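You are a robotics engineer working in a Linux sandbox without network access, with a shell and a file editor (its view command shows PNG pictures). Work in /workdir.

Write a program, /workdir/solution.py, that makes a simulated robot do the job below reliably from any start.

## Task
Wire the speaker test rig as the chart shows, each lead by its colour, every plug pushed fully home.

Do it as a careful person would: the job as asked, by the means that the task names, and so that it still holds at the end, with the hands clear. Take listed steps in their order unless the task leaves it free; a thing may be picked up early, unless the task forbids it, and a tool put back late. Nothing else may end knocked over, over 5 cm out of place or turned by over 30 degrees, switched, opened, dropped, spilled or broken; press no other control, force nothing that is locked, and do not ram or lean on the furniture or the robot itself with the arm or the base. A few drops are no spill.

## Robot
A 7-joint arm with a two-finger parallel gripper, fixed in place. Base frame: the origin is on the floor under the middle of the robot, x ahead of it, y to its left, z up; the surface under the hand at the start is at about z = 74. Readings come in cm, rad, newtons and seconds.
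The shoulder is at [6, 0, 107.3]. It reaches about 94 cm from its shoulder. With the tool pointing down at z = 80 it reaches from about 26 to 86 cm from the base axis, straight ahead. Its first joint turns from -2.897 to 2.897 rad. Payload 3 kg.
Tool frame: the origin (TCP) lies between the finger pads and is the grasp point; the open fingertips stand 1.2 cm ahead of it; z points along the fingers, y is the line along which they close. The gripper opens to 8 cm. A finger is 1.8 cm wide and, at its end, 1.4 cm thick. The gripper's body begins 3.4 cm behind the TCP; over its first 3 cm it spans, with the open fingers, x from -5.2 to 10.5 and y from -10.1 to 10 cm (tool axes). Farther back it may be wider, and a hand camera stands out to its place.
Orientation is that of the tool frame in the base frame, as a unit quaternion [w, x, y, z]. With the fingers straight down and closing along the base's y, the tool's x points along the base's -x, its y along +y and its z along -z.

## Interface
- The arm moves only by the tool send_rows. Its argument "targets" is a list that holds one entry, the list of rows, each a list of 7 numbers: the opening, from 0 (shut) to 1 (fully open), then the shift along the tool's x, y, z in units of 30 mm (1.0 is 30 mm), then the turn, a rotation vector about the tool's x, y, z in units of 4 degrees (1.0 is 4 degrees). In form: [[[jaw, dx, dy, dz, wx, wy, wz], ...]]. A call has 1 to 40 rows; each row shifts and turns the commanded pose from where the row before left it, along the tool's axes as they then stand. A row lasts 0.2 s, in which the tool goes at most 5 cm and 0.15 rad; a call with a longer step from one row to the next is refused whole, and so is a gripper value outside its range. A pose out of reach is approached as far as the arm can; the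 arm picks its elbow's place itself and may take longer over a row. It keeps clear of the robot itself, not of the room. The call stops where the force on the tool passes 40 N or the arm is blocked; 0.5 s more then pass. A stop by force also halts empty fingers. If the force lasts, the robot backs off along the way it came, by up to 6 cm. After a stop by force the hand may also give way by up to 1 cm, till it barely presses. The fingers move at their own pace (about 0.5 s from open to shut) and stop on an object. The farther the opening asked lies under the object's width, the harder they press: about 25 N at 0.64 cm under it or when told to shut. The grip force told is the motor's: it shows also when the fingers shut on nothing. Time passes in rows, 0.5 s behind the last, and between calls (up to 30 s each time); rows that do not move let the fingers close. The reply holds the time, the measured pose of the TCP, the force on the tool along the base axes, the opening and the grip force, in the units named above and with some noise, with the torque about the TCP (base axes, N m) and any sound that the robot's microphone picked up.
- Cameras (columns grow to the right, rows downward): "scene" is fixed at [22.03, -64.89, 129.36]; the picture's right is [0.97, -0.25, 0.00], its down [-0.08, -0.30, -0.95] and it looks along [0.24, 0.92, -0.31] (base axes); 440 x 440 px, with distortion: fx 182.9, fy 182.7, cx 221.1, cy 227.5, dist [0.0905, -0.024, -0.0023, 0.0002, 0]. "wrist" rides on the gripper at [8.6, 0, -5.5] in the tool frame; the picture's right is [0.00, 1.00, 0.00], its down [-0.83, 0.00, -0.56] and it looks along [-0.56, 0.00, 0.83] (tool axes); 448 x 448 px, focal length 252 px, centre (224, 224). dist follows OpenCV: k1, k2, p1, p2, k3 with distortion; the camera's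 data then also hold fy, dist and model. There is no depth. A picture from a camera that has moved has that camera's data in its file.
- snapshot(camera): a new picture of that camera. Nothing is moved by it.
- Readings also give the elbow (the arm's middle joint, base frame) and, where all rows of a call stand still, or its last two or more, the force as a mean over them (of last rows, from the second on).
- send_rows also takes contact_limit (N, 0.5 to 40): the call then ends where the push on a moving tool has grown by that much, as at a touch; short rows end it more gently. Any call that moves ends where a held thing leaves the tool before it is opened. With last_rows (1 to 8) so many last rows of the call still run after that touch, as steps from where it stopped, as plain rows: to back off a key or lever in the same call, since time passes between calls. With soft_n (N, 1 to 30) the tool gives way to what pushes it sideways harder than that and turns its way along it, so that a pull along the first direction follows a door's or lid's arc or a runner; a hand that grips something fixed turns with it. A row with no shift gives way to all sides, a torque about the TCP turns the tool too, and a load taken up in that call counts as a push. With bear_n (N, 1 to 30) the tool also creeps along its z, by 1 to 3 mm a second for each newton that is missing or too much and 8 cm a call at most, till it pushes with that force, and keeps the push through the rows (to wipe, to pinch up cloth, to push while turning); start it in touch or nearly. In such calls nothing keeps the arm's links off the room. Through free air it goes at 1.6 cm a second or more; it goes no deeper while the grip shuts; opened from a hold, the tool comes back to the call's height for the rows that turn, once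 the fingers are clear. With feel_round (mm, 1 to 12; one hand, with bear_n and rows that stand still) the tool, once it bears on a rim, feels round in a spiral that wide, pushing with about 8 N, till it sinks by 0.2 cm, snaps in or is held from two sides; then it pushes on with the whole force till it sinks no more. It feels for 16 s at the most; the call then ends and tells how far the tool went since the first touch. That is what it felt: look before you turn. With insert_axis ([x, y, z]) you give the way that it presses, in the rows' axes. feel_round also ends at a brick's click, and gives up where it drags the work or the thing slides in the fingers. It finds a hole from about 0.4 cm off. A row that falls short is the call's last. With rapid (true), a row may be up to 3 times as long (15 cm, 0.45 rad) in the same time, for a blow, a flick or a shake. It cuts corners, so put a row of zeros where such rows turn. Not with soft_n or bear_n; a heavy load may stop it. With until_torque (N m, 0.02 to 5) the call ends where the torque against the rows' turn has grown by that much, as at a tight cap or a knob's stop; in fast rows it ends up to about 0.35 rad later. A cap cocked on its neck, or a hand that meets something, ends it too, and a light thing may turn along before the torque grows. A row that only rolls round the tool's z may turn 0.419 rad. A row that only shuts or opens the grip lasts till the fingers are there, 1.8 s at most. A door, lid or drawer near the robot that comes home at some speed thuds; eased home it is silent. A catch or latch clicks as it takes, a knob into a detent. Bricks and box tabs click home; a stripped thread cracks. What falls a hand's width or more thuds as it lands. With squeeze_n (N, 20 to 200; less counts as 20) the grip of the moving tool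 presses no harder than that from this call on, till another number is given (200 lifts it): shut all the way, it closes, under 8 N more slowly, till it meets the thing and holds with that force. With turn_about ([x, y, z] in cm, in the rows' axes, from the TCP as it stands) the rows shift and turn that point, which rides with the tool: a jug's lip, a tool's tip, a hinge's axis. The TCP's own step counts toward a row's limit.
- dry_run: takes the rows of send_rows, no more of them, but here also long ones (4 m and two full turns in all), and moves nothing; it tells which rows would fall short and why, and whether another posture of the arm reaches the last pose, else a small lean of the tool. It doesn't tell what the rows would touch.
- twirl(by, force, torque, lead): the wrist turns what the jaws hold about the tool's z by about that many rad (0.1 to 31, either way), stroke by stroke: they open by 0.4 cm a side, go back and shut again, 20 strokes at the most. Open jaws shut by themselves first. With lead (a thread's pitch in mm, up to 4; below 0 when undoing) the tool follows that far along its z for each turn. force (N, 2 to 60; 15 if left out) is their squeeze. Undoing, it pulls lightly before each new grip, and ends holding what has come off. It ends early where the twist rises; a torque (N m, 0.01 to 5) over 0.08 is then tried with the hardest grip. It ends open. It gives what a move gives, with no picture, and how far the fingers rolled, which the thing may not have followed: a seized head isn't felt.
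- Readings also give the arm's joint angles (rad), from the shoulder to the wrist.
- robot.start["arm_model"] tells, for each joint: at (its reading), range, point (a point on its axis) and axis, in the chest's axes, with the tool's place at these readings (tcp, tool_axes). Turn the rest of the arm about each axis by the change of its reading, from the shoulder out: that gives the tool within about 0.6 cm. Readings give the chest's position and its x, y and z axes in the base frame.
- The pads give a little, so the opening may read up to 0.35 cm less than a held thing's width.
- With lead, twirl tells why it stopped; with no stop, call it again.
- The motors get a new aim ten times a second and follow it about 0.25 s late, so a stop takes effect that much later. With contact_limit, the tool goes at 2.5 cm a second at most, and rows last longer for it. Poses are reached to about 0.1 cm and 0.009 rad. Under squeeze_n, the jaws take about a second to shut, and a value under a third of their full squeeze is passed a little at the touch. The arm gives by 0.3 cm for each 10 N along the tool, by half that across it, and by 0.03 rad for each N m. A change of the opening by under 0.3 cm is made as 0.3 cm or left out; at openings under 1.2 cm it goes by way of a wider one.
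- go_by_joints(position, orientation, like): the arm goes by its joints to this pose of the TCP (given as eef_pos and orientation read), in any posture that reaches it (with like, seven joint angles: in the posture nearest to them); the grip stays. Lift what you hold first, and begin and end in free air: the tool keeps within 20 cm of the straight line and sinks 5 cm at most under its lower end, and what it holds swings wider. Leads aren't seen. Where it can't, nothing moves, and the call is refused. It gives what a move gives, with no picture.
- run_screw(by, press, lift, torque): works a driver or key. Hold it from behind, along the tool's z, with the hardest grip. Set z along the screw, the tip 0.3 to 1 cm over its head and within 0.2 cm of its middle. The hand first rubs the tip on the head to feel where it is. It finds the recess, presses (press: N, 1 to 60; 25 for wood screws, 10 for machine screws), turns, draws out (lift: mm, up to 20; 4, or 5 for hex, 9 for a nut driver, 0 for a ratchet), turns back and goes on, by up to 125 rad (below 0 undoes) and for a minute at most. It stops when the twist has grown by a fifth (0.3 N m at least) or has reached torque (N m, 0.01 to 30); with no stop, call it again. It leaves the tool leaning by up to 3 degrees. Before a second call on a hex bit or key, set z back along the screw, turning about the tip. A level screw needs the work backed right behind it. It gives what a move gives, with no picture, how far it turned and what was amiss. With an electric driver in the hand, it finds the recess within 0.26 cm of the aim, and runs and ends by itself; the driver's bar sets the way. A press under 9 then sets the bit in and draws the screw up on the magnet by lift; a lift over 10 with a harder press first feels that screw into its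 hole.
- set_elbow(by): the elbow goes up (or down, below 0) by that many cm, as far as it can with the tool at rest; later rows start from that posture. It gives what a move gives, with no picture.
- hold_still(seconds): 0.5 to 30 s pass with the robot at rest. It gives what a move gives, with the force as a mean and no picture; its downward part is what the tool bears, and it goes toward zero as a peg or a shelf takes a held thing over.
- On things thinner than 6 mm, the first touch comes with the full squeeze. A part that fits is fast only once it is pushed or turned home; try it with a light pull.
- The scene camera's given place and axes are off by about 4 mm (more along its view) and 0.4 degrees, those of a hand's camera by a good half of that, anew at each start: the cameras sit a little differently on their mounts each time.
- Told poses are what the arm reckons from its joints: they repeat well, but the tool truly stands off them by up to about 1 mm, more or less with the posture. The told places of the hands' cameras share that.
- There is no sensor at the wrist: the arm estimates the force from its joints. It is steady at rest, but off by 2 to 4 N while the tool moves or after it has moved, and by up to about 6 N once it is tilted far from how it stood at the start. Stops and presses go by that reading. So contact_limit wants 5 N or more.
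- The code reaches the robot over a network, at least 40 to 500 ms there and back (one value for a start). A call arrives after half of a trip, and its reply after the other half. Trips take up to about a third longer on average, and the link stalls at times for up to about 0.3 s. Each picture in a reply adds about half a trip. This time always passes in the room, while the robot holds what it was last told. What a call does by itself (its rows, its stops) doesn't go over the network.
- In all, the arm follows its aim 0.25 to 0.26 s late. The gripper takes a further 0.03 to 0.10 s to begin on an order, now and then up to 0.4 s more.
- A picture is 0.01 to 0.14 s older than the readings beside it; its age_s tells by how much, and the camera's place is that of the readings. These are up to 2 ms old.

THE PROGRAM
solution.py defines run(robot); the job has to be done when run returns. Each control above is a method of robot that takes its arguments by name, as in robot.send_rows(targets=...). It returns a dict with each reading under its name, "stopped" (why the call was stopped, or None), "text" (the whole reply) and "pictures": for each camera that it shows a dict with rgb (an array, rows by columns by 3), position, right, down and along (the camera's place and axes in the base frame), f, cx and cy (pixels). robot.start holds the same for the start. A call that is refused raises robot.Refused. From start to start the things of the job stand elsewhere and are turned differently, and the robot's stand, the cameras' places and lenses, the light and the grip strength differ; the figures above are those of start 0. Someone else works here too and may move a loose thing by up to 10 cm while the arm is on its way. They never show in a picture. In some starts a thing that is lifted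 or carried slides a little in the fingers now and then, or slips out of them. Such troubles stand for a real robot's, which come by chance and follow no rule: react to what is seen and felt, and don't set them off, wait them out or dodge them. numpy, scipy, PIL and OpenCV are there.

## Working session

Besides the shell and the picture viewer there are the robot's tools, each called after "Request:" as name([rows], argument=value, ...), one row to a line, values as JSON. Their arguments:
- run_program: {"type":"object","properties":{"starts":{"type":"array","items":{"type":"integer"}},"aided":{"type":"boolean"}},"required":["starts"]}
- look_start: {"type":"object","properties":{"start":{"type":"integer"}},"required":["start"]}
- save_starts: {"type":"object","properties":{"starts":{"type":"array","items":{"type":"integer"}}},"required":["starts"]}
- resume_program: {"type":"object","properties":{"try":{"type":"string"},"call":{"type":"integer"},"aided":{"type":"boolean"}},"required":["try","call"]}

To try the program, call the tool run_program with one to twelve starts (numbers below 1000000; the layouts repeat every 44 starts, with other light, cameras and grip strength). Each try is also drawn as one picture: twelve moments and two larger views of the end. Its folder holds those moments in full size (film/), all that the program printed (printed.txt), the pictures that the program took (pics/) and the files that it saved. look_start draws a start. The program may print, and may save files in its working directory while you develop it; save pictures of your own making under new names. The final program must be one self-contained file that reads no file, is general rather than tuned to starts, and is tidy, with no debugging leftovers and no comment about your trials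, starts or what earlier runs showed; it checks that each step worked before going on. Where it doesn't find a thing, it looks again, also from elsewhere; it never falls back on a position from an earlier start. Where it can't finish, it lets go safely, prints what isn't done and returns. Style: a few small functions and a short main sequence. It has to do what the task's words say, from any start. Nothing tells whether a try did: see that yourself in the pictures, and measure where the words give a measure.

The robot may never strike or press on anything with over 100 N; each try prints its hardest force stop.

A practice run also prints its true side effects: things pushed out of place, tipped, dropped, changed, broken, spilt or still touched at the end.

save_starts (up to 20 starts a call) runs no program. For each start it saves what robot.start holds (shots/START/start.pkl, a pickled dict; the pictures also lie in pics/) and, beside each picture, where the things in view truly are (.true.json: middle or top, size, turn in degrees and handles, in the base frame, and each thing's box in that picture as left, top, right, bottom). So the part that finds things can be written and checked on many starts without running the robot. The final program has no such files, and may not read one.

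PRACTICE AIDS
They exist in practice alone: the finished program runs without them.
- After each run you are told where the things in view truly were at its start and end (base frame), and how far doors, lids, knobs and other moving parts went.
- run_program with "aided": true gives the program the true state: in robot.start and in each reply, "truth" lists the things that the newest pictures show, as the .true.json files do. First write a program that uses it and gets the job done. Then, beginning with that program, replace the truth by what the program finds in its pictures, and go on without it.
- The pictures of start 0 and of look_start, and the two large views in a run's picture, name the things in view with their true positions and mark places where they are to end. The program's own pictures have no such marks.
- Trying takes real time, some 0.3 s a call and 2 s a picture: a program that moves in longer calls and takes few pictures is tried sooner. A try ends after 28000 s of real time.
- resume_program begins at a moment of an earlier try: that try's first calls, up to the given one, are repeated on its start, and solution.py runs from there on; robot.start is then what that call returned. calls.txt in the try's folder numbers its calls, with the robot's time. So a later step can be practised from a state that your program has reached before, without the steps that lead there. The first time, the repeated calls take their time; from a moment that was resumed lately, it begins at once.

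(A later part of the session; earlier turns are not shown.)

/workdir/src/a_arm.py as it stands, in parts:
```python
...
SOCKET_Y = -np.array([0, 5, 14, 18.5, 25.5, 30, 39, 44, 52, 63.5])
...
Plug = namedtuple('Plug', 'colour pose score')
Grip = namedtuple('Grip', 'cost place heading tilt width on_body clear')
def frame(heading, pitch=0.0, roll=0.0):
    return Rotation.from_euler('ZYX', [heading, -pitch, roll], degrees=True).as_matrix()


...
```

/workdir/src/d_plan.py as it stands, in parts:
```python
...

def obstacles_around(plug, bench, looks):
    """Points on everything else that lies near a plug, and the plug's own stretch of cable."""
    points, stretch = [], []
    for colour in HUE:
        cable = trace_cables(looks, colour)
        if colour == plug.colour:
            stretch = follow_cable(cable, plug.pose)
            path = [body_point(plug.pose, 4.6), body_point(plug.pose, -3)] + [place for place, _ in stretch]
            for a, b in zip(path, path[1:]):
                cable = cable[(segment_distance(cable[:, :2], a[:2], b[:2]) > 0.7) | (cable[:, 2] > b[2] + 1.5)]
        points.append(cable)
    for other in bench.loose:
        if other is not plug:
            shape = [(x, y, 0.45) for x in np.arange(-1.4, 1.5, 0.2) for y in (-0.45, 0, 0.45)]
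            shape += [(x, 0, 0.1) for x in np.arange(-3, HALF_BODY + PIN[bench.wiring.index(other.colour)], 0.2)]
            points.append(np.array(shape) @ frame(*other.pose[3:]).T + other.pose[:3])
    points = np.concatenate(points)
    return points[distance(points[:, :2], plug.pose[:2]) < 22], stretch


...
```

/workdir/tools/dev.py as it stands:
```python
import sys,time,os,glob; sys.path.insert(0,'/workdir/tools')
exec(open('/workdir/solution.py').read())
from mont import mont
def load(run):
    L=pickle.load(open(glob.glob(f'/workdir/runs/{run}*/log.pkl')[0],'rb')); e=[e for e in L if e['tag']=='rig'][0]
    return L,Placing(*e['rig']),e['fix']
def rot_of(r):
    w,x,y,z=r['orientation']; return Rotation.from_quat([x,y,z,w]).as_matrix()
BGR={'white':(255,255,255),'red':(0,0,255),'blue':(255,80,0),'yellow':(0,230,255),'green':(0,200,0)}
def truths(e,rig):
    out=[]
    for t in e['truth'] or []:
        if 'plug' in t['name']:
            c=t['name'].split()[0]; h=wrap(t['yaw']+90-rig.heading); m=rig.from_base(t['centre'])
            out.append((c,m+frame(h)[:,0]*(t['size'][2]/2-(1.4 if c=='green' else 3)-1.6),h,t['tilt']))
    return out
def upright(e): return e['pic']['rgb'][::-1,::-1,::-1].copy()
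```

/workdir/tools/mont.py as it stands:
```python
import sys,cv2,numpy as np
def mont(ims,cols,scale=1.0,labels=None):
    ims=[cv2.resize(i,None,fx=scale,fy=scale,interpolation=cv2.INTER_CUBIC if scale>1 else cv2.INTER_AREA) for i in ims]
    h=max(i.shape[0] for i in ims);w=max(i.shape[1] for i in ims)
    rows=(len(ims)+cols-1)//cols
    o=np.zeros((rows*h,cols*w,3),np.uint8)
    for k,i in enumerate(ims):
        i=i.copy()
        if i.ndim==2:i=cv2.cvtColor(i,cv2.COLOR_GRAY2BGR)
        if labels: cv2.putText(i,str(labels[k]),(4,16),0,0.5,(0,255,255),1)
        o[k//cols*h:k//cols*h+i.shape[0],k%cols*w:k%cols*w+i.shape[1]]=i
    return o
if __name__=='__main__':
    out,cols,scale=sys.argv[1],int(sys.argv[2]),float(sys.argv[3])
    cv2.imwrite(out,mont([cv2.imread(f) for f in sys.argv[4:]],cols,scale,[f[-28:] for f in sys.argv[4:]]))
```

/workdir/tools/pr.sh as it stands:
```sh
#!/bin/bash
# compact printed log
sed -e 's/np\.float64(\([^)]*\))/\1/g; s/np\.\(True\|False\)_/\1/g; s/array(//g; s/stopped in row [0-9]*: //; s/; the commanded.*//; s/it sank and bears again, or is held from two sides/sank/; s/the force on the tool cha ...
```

```bash
cd /workdir && cat > tools/show.py <<'E'
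"""show.py run idx... : for a plan entry idx (as printed) show the look before, the top-down plan and the following pictures"""
exec(open('/workdir/tools/dev.py').read())
L,rig,fix=load(sys.argv[1]); ims=[];lab=[]
for a in sys.argv[2:]:
    if a[0]=='p': k=int(a[1:]); ims.append(upright(L[k])); lab.append(f"{k} {L[k]['tag']} c{L[k]['call']}"); continue
    k=int(a)-1; e=L[k]; assert e['tag']=='plan',e['tag']
    plug=Plug(*e['plug']); top=np.full((448,448,3),40,np.uint8); S=16
    px=lambda p:(int(224-(p[1]-plug.pose[1])*S),int(180-(p[0]-plug.pose[0])*S))
    cv2.line(top,(0,px([0,0])[1]),(448,px([0,0])[1]),(200,200,200),1)
    for s in range(10): cv2.putText(top,str(s),px([0.3,SOCKET_Y[s]+0.3]),0,0.5,(200,200,200))
    for p in e['obstacles']: cv2.circle(top,px(p),2,cv2.applyColorMap(np.uint8([[np.clip((p[2]-73.5)/5.5*255,0,255)]]),cv2.COLORMAP_JET)[0,0].tolist(),-1)
    F=frame(plug.pose[3]); poly=lambda P,c: cv2.polylines(top,[np.array([px(p) for p in P])],True,c,1)
    poly(np.array([(-1.6,-.7,0),(1.6,-.7,0),(1.6,0,0),(4.6,0,0),(1.6,0,0),(1.6,.7,0),(-1.6,.7,0)])@F.T+plug.pose[:3],BGR[plug.colour])
    for p,h in e['stretch']: cv2.circle(top,px(p),3,(255,0,255),1)
    if e['grip']:
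        g=Grip(*e['grip']); G=frame(g.heading)
        for s in(-1,1): poly(np.array([(x,s*y,0) for x,y in((-.9,g.width/2),(.9,g.width/2),(.9,g.width/2+1.4),(-.9,g.width/2+1.4))])@G.T+g.place,(255,255,255))
    ims+=[upright(L[k-1]),top]; lab+=[f'{k-1} before',f"plan {a} {plug.colour} {e['socket']} c{e['call']}"]
    for j in (k+1,k+2): ims.append(upright(L[j]) if 'pic' in L[j] else top*0); lab.append(f"{j} {L[j]['tag']}")
cv2.imwrite('/workdir/v/a.png',mont(ims,4,0.85,lab))
E
python3 tools/show.py 011_start36 44 84 92 48; tools/pr.sh 011_start36 | grep -A8 "== 48"; sed -n 440,452p runs/011_start36/calls.txt
```

```text
== 48 green 8 [-10. -60.9 74.7 -17.7 1.1 -0.6] (0.0, [-0.5 , -0. , 0.92]), -18, 15, 3.0, True, True)
 above [ 0.14 -0.01 -0.04 -0.18 -1.44 -0.99] 0.74
 shut short 0.07 opening 1.30 force 36.1
 held [ 0.38 -0.06 -1.18 -0.07 -11.1 -0.04] 0.73 guess [ 0.2 -0. -1.08 0. -15. 0. ] front -11.6
 hole [0. 0.03 0. ]
 truth centre [-0.05 0.07 0.1 ] 88 0
 feel [ 1.12 -0.02 -0.01] sank
 push 27.5, last advance 0.04, to furthest 0.94
 depth [ 1.16 -0.05 0.01] None
440 572.2 s send_rows
441 573.4 s send_rows
442 574.4 s send_rows
443 575.6 s send_rows
444 577.0 s send_rows
445 577.2 s dry_run
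446 578.7 s send_rows
447 580.6 s send_rows
448 580.7 s snapshot
449 581.0 s dry_run
450 583.0 s send_rows
451 583.2 s snapshot
452 583.5 s dry_run
```

View /workdir/v/a.png

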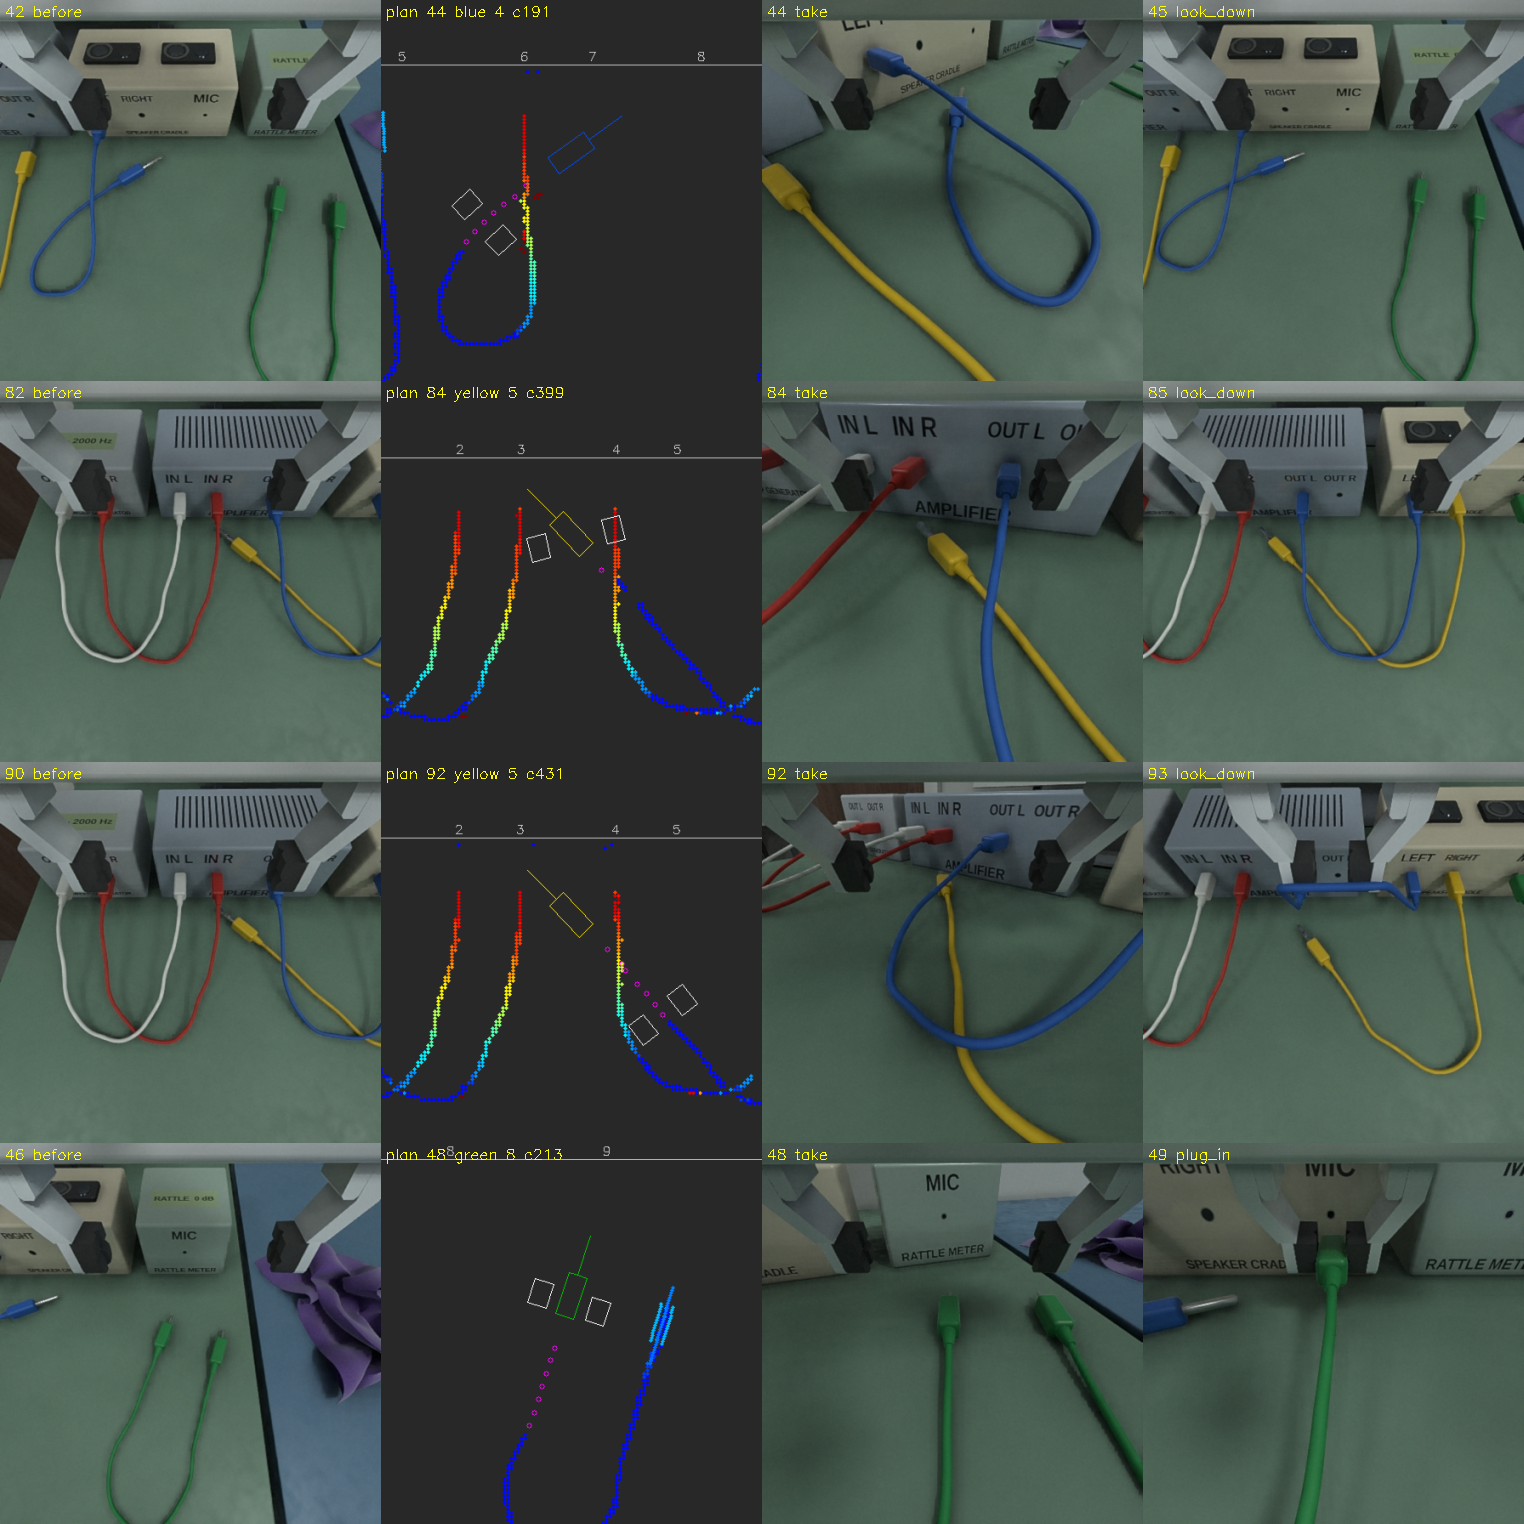

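```bash
cd /workdir && python3 tools/show.py 011_start26 14 87 77 && cp v/a.png v/b.png && python3 tools/show.py 011_start13 54 105 && python3 - <<'E'
import cv2,numpy as np
cv2.imwrite('v/a.png',np.vstack([cv2.imread('v/b.png'),cv2.imread('v/a.png')])[::1])
exec(open('tools/dev.py').read())
for run,ks in (('011_start13',(54,105)),('011_start26',(14,87))):
    L,rig,fix=load(run)
    for k in ks:
        r=L[k]['r']; print(run,k,r['eef_pos'],r['joint angles'],r['elbow'],r['contact_force'])
E
```

```text
011_start13 54 [49.06, -43.4, 77.88] [-2.754, -1.408, 1.887, 2.019, 1.855, 1.087, -1.424] [38.18, 4.7, 109.9] [-2.1, 1.0, -1.1]
011_start13 105 [51.36, -43.19, 78.32] [-2.69, -1.466, 1.883, 1.991, 1.852, 0.965, -1.051] [37.9, 6.79, 108.11] [-0.9, 0.8, -1.9]
011_start26 14 [53.39, -43.74, 79.44] [-2.833, -1.415, 1.838, 1.852, 1.73, 1.239, -1.477] [38.49, 2.01, 110.01] [0.2, -0.5, 1.0]
011_start26 87 [53.12, -44.18, 79.42] [-2.841, -1.391, 1.859, 1.888, 1.817, 1.216, -1.559] [38.39, 1.81, 110.69] [0.4, -0.2, 0.0]
```

View /workdir/v/a.png

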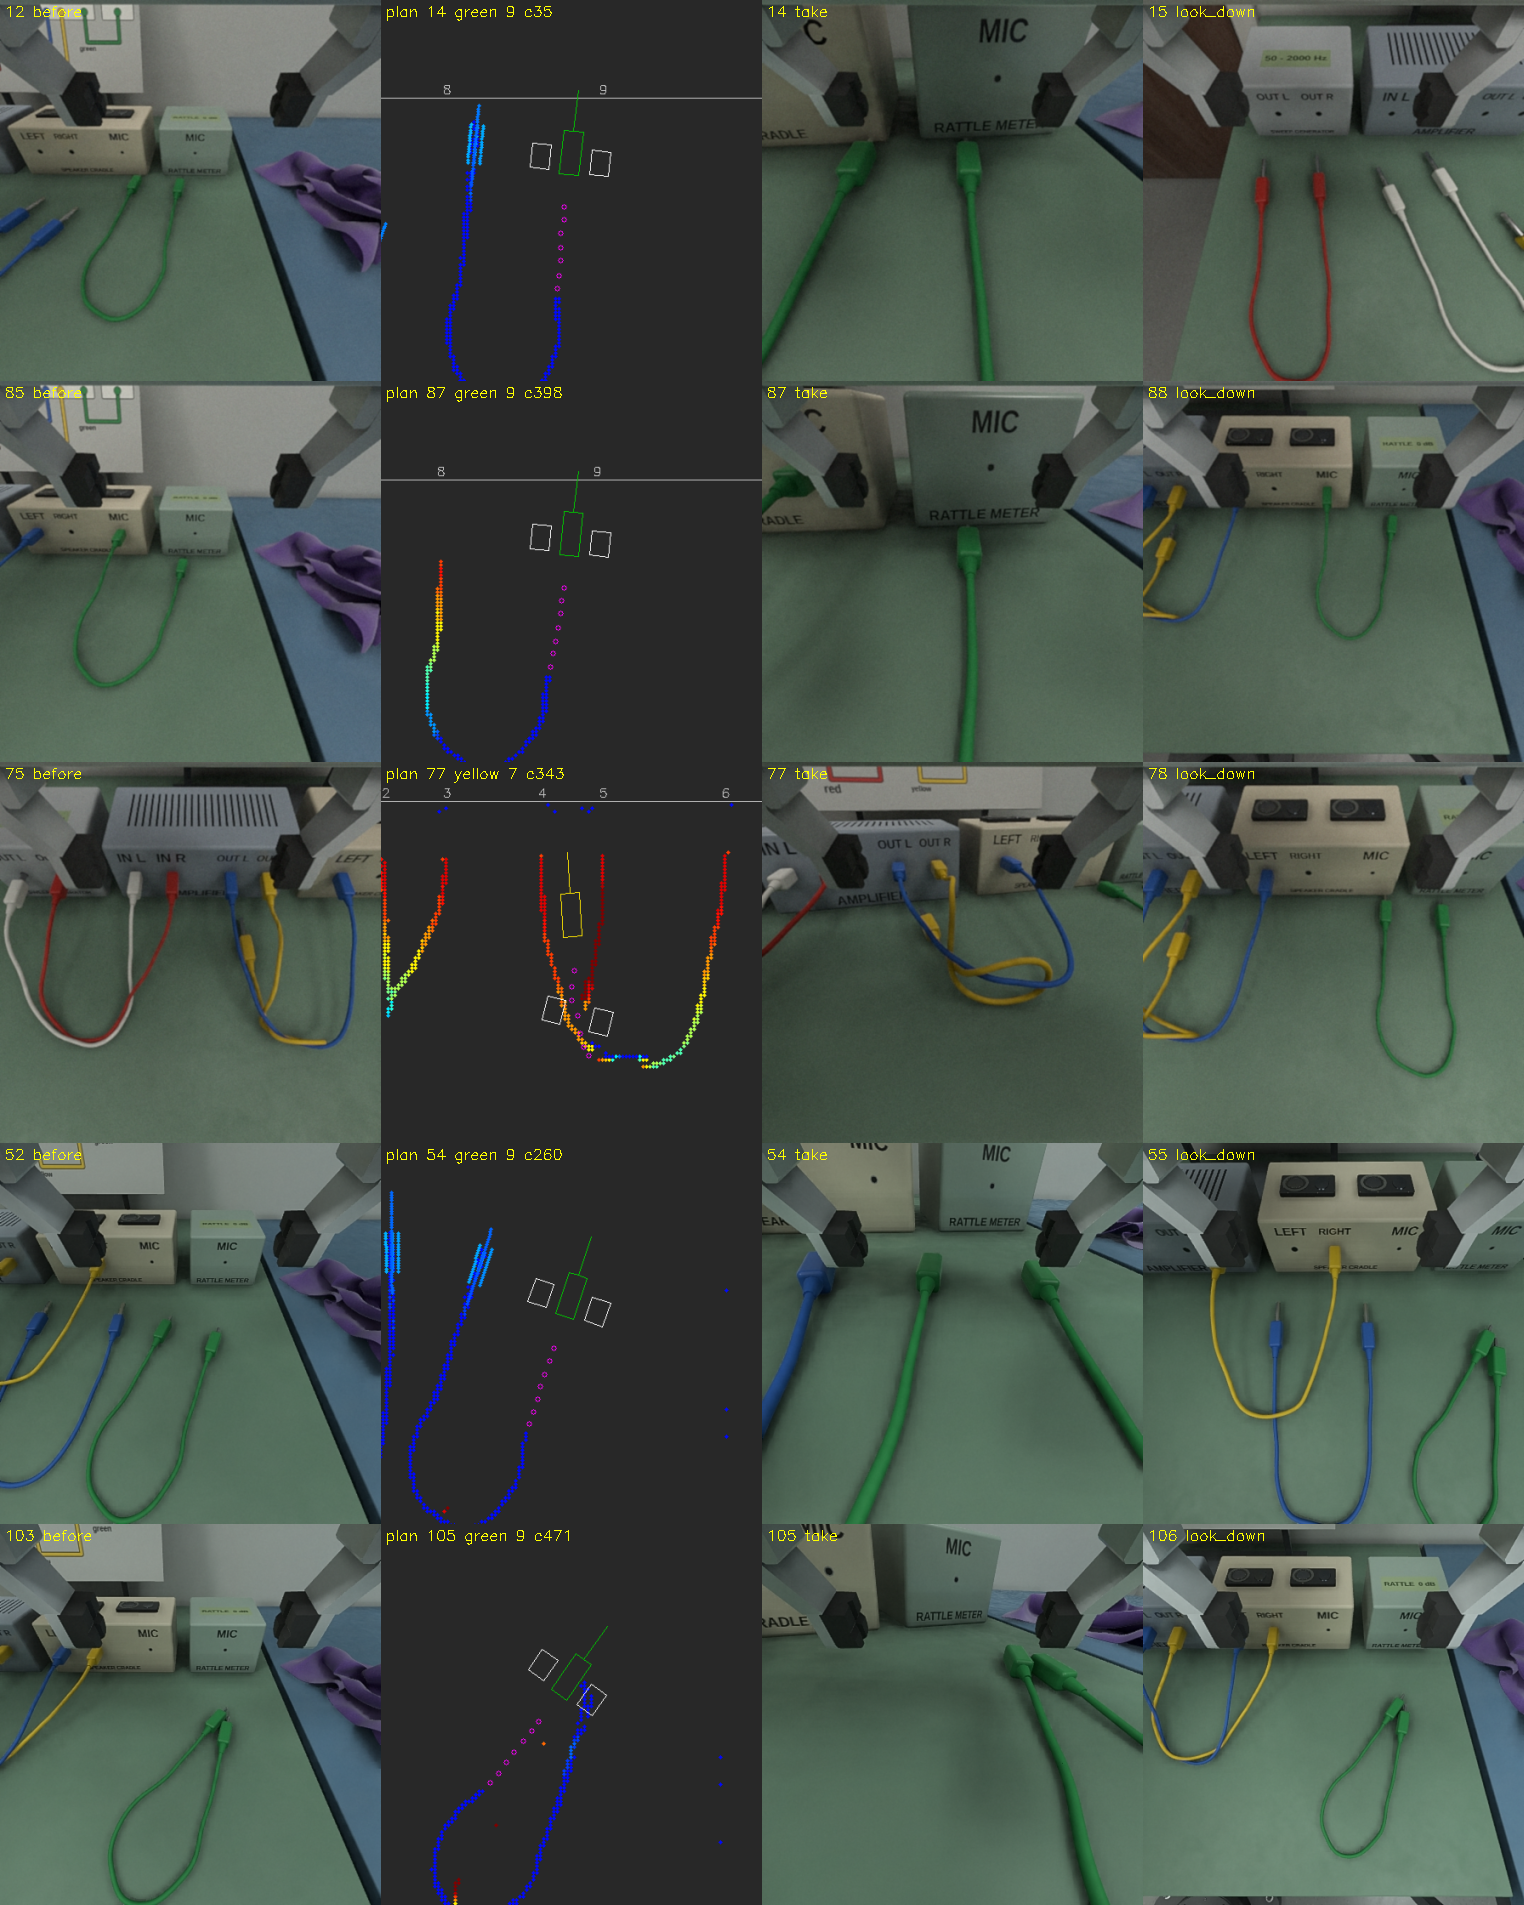

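```bash
cd /workdir; ls; ls src tools runs; wc -l src/*; cat tools/build.sh; cat src/a_arm.py
```

```text
__pycache__
pics
runs
shots
solution.py
src
start0
tools
v
runs:
002_start1
005_start9
006_start9
007_start9
008_start9
009_start17
009_start31
010_start31
010_start9
011_start0
011_start13
011_start26
011_start36

src:
a_arm.py
b_view.py
c_plug.py
d_plan.py
e_act.py
z_dev.py

tools:
aided.py
base.py
build.sh
dev.py
geo.py
lib.py
mont.py
pr.sh
rig0.py
show.py
survey.py
t1.py
vis.py
  171 src/a_arm.py
  227 src/b_view.py
  201 src/c_plug.py
  156 src/d_plan.py
  208 src/e_act.py
   29 src/z_dev.py
  992 total
#!/bin/bash
cd /workdir/src
if [ "$1" = final ]; then cat a_arm.py b_view.py c_plug.py d_plan.py e_act.py | grep -v '#D$' > ../solution.py
else cat a_arm.py b_view.py c_plug.py d_plan.py e_act.py z_dev.py > ../solution.py; fi
python3 -m py_compile ../solution.py && wc -l ../solution.py
"""Wire the speaker test rig as its chart shows.

Work is done in the rig's frame: x points into the boxes, whose faces lie at x = 0, y to the
left with the first socket at y = 0, and z is the height. The hand's frame has x ahead, y left
and z up. A plug's pose is the middle of its body with its heading, pitch and roll. Lengths are
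in cm, angles in degrees, forces in N.
"""
import copy
from collections import Counter, namedtuple
from functools import lru_cache
from itertools import combinations, product

import cv2
import numpy as np
from scipy.optimize import least_squares
from scipy.spatial.transform import Rotation

# The rig: heights, and each socket's place, hole radius and the length of the pin that it takes.
BENCH, SOCKET_Z, BOX_TOP = 74.0, 78.5, 82.5
SOCKET_Y = -np.array([0, 5, 14, 18.5, 25.5, 30, 39, 44, 52, 63.5])
HOLE = [0.33] * 8 + [0.19] * 2
PIN = [3.0] * 8 + [1.4] * 2
CHART_SLOTS = np.array([0, 0.080, 0.223, 0.293, 0.404, 0.476, 0.619, 0.694, 0.820, 1])

# The leads' colours as log(red / green) and log(blue / green), counted from the bench's colour.
HUE = {'white': (0.2, 0.11), 'red': (1.3, 0.03), 'blue': (-0.32, 0.68),
       'yellow': (0.37, -1.08), 'green': (-0.62, -0.38)}

# A plug's body is a box with these inner corners, rounded off by ROUND.
HALF_BODY, ROUND, LYING_Z, CABLE_Z = 1.6, 0.2, BENCH + 0.7, BENCH + 0.25
CORNERS = np.array([(x, y * wide, z * 0.52) for x, wide in ((-1.4, 0.52), (1.42, 0.48))
                    for y in (-1, 1) for z in (-1, 1)])

AHEAD, LEFT, UP = np.eye(3)
HAND_TO_TOOL = np.diag([-1.0, 1.0, -1.0])

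Plug = namedtuple('Plug', 'colour pose score')
Grip = namedtuple('Grip', 'cost place heading tilt width on_body clear')


def frame(heading, pitch=0.0, roll=0.0):
    return Rotation.from_euler('ZYX', [heading, -pitch, roll], degrees=True).as_matrix()


def ramp(x, low, high):
    return np.clip((x - low) / (high - low), 0, 1)


def wrap(angle):
    return (angle + 180) % 360 - 180


def distance(a, b):
    return np.linalg.norm(np.subtract(a, b), axis=-1)


def segment_distance(points, a, b):
    along = np.clip((points - a) @ (b - a) / ((b - a) @ (b - a) + 1e-9), 0, 1)
    return distance(points, a + along[..., None] * (b - a))


def body_point(pose, ahead):
    return pose[:3] + ahead * frame(*pose[3:])[:, 0]


def socket_place(socket):
    return np.array([0, SOCKET_Y[socket], SOCKET_Z])


class Stuck(Exception):
    """The job cannot go on."""


class Placing:
    """Where a level frame stands in the robot's base frame."""

    def __init__(self, x=0.0, y=0.0, heading=0.0):
        self.origin, self.heading, self.axes = np.array([x, y, 0.0]), heading, frame(heading)

    def to_base(self, point):
        return np.asarray(point, float) @ self.axes.T + self.origin

    def from_base(self, point):
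        return (np.asarray(point, float) - self.origin) @ self.axes


# ---------------------------------------------------------------- the arm

class Arm:
    """Moves the hand in the rig's frame and keeps track of the commanded pose."""

    def __init__(self, robot):
        self.robot, self.state = robot, robot.start
        self.rig, self.mount, self.width = Placing(), np.zeros(6), 8.0
        self.aim = self.measured()

    def measured(self):
        w, x, y, z = self.state['orientation']
        return np.array(self.state['eef_pos'], float), Rotation.from_quat([x, y, z, w]).as_matrix()

    @property
    def place(self):
        return self.rig.from_base(self.state['eef_pos'])

    @property
    def axes(self):
        return self.rig.axes.T @ self.measured()[1] @ HAND_TO_TOOL

    @property
    def force(self):
        return self.rig.axes.T @ self.state['contact_force']

    def goal(self, place, axes):
        return self.rig.to_base(place), self.aim[1] if axes is None else self.rig.axes @ axes @ HAND_TO_TOOL

    def rows(self, goal, step, turn):
        shift = goal[0] - self.aim[0]
        spin = Rotation.from_matrix(self.aim[1].T @ goal[1]).as_rotvec()
        count = int(np.ceil(max(1, np.linalg.norm(shift) / step, np.linalg.norm(spin) / turn)))
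        turned = [self.aim[1] @ Rotation.from_rotvec(spin * i / count).as_matrix() for i in range(count)]
        return [[float(v) for v in (self.width / 8, *(axes.T @ shift / count / 3), *np.degrees(spin / count / 4))]
                for axes in turned]

    def send(self, rows, **options):
        self.state = self.robot.send_rows(targets=[rows], **options)
        if self.state['stopped'] or 'bear_n' in options:
            self.aim = self.measured()
        return not self.state['stopped']

    def move(self, place, axes=None, step=4.5, settle=0, **options):
        """Go straight to a pose; False if something stopped the hand."""
        goal = self.goal(place, axes)
        rows = self.rows(goal, step, 0.13) + self.still_rows(settle)
        self.aim = goal
        return all(self.send(rows[i:i + 40], **options) for i in range(0, len(rows), 40))

    def creep(self, place, axes=None, limit=10):
        return self.move(place, axes, step=0.5, contact_limit=limit)

    def still_rows(self, count):
        return [[float(self.width) / 8, 0, 0, 0, 0, 0, 0]] * count

    def set_jaws(self, width):
        self.width = width
        self.send(self.still_rows(2))
        return self.state['opening']

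    def reaches(self, place, axes):
        rows = self.rows(self.goal(place, axes), 400, 6)
        try:
            return 'short' not in self.robot.dry_run(targets=[rows])['text']
        except self.robot.Refused:
            return False

    def rise(self, height=BOX_TOP + 3):
        if self.place[2] < height - 0.5:
            self.move([*self.place[:2], height], step=2)

    def picture(self):
        return self.robot.snapshot(camera='wrist')['pictures']['wrist']

    def look(self):
        return Look(self.picture(), self.mount, self.rig)

    def look_from(self, place, axes):
        self.rise()
        self.width = 8.0
        self.move(place, axes, settle=1)
        return self.look()
```

```bash
cd /workdir; cat src/b_view.py
```

```text
# ---------------------------------------------------------------- pictures

def pick(image, pixels):
    """The image's values at pixel places of any shape."""
    flat = pixels.astype(np.float32).reshape(-1, pixels.shape[-2], 2)
    values = cv2.remap(image, flat[..., 0], flat[..., 1], cv2.INTER_LINEAR)
    return values.reshape(pixels.shape[:-1] + image.shape[2:])


def log_grey(rgb):
    return np.log(cv2.cvtColor(rgb, cv2.COLOR_RGB2GRAY).astype(np.float32) + 8)


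def hue_match(chroma, hue):
    """How far each pixel's chroma goes along a hue, and how far off it, in units of that hue."""
    hue = np.asarray(hue) / np.dot(hue, hue)
    return chroma @ hue, np.abs(chroma @ [-hue[1], hue[0]])


class View:
    """A wrist picture with its camera in the rig's frame; mount corrects the camera's seat."""

    def __init__(self, picture, mount, rig):
        self.rgb, self.focal = picture['rgb'], picture['f']
        self.centre = np.array([picture['cx'], picture['cy']]) - 0.5
        axes = rig.axes.T @ np.array([picture['right'], picture['down'], picture['along']], float).T
        self.place = rig.from_base(picture['position']) + axes @ mount[:3]
        self.axes = axes @ Rotation.from_rotvec(mount[3:]).as_matrix()

    def project(self, points):
        local = (np.asarray(points, float) - self.place) @ self.axes
        return self.centre + self.focal * local[..., :2] / np.maximum(local[..., 2:], 0.1)

    def at_height(self, pixels, height):
        """Where the pixels' rays come down to a height; rays that don't are taken far away."""
        rays = np.insert((pixels - self.centre) / self.focal, 2, 1, axis=-1) @ self.axes.T
        return self.place + rays * ((height - self.place[2]) / np.minimum(rays[..., 2], -1e-3))[..., None]

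    def seen_from(self, origin, axes):
        other = copy.copy(self)
        other.place, other.axes = (self.place - origin) @ axes, axes.T @ self.axes
        return other


class Look(View):
    """A view of the bench, with a map of each lead's colour."""

    def __init__(self, picture, mount, rig):
        super().__init__(picture, mount, rig)
        v, u = np.indices(self.rgb.shape[:2])
        x, y, _ = np.moveaxis(self.at_height(np.dstack([u, v]), BENCH), -1, 0)
        off_hand = (v < 283) | ((np.abs(u - 224) < 60) & (v < 420))
        self.open_bench = ((x < 0) & (y > -73) & (y < 10) & off_hand).astype(np.float32)
        bench = (self.open_bench > 0) & (x > -33) & (v < 283)
        soft = cv2.GaussianBlur(self.rgb.astype(np.float32), (0, 0), 0.7) + 6
        self.colour = soft / np.median(soft[bench] if bench.any() else soft[v < 283], axis=0)
        logs = np.log(self.colour)
        chroma = logs[..., [0, 2]] - logs[..., 1:2]
        self.tint = {}
        for colour, hue in HUE.items():
            along, off = hue_match(chroma, hue)
            if colour == 'white':
                tint = ramp(along, 0.3, 0.7) * ramp(along, 2, 1.5) * ramp(off, 0.8, 0.5)
                tint *= ramp(self.stands_out(logs[..., [0, 2]].mean(2)), 0.1, 0.4)
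            else:
                tint = ramp(along - 1.2 * off, 0.25, 0.6)
            self.tint[colour] = tint.astype(np.float32)

    @staticmethod
    def stands_out(brightness):
        coarse = np.clip(brightness[::4, ::4] * 60 + 128, 0, 255).astype(np.uint8)
        return brightness - (cv2.resize(cv2.medianBlur(coarse, 21), brightness.shape[::-1]) - 128.0) / 60

    def sees(self, point):
        u, v = self.project(point)
        return 14 < u < 434 and 14 < v < 420 and self.open_bench[int(v), int(u)] > 0


# ---------------------------------------------------------------- finding the rig and reading the chart

def dark_spots(rgb):
    grey = log_grey(rgb)
    smooth = cv2.GaussianBlur(grey, (0, 0), 0.7)
    angles = np.linspace(0, 2 * np.pi, 16, endpoint=False)
    circle = np.column_stack([np.cos(angles), np.sin(angles)])
    spots, kept = [], []
    for size in (1.0, 1.6, 2.5):
        depth = cv2.GaussianBlur(grey, (0, 0), 2 * size) - cv2.GaussianBlur(grey, (0, 0), size)
        for v, u in np.argwhere((depth == cv2.dilate(depth, np.ones((5, 5)))) & (depth > 0.025)):
            ring = pick(smooth, [u, v] + 2.8 * size * circle) - smooth[v, u]
            if ring.min() > max(0.1, 0.6 * np.median(ring)):
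                spots.append((depth[v, u], u, v))
    for _, u, v in sorted(spots, reverse=True):
        if all(distance((u, v), other) > 4 for other in kept):
            kept.append((u, v))
    return np.array(kept, float).reshape(-1, 2)


def match_socket_row(view):
    """The placing of the rig that explains most dark spots as its sockets, or None."""
    spots = view.at_height(dark_spots(view.rgb), SOCKET_Z)[:, :2]
    best_score, best = 5.5, None
    for first, second in product(spots, spots):
        span = distance(first, second)
        if not 8 < span < 62:
            continue
        right = (second - first) / span
        ahead = np.array([-right[1], right[0]])
        row = (spots - first)[np.abs((spots - first) @ ahead) < 0.5] @ right
        if (first - view.place[:2]) @ ahead < 5 or len(row) < 6:
            continue
        for a, b in combinations(SOCKET_Y, 2):
            if abs(a - b - span) < 0.04 * span + 0.2:
                miss = np.abs(a - row[:, None] * (a - b) / span - SOCKET_Y).min(0)
                score = np.maximum(0, 1 - (miss / 0.5) ** 2).sum()
                if score > best_score:
                    origin = (first + second + right * (a + b)) / 2
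                    best_score, best = score, Placing(*origin, np.degrees(np.arctan2(ahead[1], ahead[0])))
    return best


def find_hole(view, socket, reach):
    """The middle of an empty socket's hole, sought near its expected place, or None."""
    grain, radius = 0.04, HOLE[socket]
    margin, search = int(2.2 * radius / grain), int(reach / grain)
    steps = np.arange(-margin - search, margin + search + 1) * grain
    face = socket_place(socket) + steps[None, :, None] * LEFT + steps[:, None, None] * UP
    patch = pick(log_grey(view.rgb), view.project(face))
    out = np.hypot(*np.meshgrid(steps[search:-search], steps[search:-search]))
    match = cv2.matchTemplate(patch, ramp(out - radius, -0.06, 0.06).astype(np.float32), cv2.TM_CCOEFF_NORMED)
    _, best, _, (i, j) = cv2.minMaxLoc(match)
    if best < 0.7 or not (0 < i < 2 * search and 0 < j < 2 * search):
        return None
    spot = patch[j:j + len(out), i:i + len(out)]
    finer = [0.5 * (a - c) / min(a - 2 * b + c, -1e-9) for a, b, c in (match[j, i - 1:i + 2], match[j - 1:j + 2, i])]
    hole = face[j + margin, i + margin] + grain * np.array([0, *finer])
    u, v = view.project(hole)
    dark = spot[out > 1.5 * radius].mean() - spot[out < 0.5 * radius].mean() > 0.15
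    return hole if dark and 8 < u < 440 and 8 < v < 420 else None


def adjust(pictures, rig):
    """Fit the rig's placing and the camera's seat to the holes; None if they don't agree."""
    values = np.array([*rig.origin[:2], rig.heading, *np.zeros(6)])

    def views(values):
        return [View(picture, values[3:], Placing(*values[:3])) for picture in pictures]

    def misses(values):
        now = views(values)
        return np.concatenate([now[k].project(socket_place(socket)) - pixel for k, socket, pixel in sightings]
                              + [values[3:6] / 0.4, values[6:] / 0.006])

    for reach in (1.4, 0.5, 0.3):
        holes = [(k, view, socket, find_hole(view, socket, reach)) for k, view in enumerate(views(values))
                 for socket in range(10) if distance(socket_place(socket), view.place) < 38]
        sightings = [(k, socket, view.project(hole)) for k, view, socket, hole in holes if hole is not None]
        if len(sightings) < 15:
            return None
        values = least_squares(misses, values, loss='cauchy' if reach < 1 else 'soft_l1', f_scale=0.7,
                               x_scale=[1] * 6 + [0.03] * 3).x
    print('cal', values.round(3), len(sightings), np.median(np.abs(misses(values))).round(2))  #D
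    if np.median(np.abs(misses(values))) > 0.7 or len({socket for _, socket, _ in sightings}) < 8:
        return None
    return Placing(*values[:3]), values[3:]


def rig_guesses(arm):
    """Rough placings of the rig, from the first picture and then from one lookout after another."""
    yield match_socket_row(View(arm.robot.start['pictures']['wrist'], arm.mount, arm.rig))
    bearing = np.degrees(np.arctan2(arm.place[1], arm.place[0]))
    headings = sorted((-60, -30, 0, 25, 50, 75), key=lambda heading: abs(heading - bearing - 10))
    for (radius, height), heading in product(((46, 104), (52, 98), (38, 100)), headings):
        arm.rise(height - 2)
        arm.move(frame(heading) @ [radius, 0, height], frame(heading, 8), settle=1)
        yield match_socket_row(View(arm.picture(), arm.mount, arm.rig))


def locate_rig(arm):
    poses = [(-9, -9, 86, 25, 0), (-8, -13, 88, -25, 25), (-8, -26, 86, 25, 20),
             (-9, -32, 88, -10, -5), (-8, -46, 86, -30, 10), (-8, -52, 88, 10, 25)]
    for rough in filter(None, rig_guesses(arm)):
        pictures = []
        for *place, heading, tilt in poses:
            arm.move(rough.to_base(place), frame(rough.heading + heading, tilt), settle=1)
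            pictures.append(arm.picture())
        fitted = adjust(pictures, rough)
        if fitted:
            arm.rig, arm.mount = fitted
            return
    raise Stuck('the rig was not found')


def chart_terminals(view):
    """The colour of each terminal on the chart, from left to right, or None."""
    y, z = np.meshgrid(np.arange(0, -64, -0.15), np.arange(104, 86, -0.3))
    sheet = pick(cv2.GaussianBlur(view.rgb, (0, 0), 0.7), view.project(np.dstack([20 + 0 * y, y, z])))
    logs = np.log((sheet + 6.0) / (np.median(sheet, axis=(0, 1)) + 6))
    chroma = logs[..., [0, 2]] - logs[..., 1:2]
    masks = {}
    for colour in HUE.keys() - {'white'}:
        along, off = hue_match(chroma, np.subtract(HUE[colour], HUE['white']))
        masks[colour] = cv2.erode((along - off > 0.4).astype(np.uint8), np.ones((3, 2)))
    for row in range(len(sheet)):
        runs = {colour: np.flatnonzero(np.diff(mask[row], prepend=0, append=0)).reshape(-1, 2)
                for colour, mask in masks.items()}
        dots = sorted((run.mean(), colour) for colour in runs for run in runs[colour])
        if any(len(found) != 2 for found in runs.values()):
            continue
        across = np.array([place for place, _ in dots])
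        for slots in combinations(range(10), 8):
            line = np.polyfit(CHART_SLOTS[list(slots)], across, 1)
            if np.abs(np.polyval(line, CHART_SLOTS[list(slots)]) - across).max() < 0.012 * line[0]:
                colours = dict(zip(slots, (colour for _, colour in dots)))
                return [colours.get(slot, 'white') for slot in range(10)]
    return None


def read_chart(arm):
    for *place, tilt in ((-5, -31, 106, 40), (-12, -31, 104, 45), (-2, -27, 102, 48), (-10, -36, 108, 38)):
        arm.move(place, frame(0, tilt), settle=1)
        wiring = chart_terminals(View(arm.picture(), arm.mount, arm.rig))
        if wiring:
            return wiring
    raise Stuck('the chart could not be read')
```

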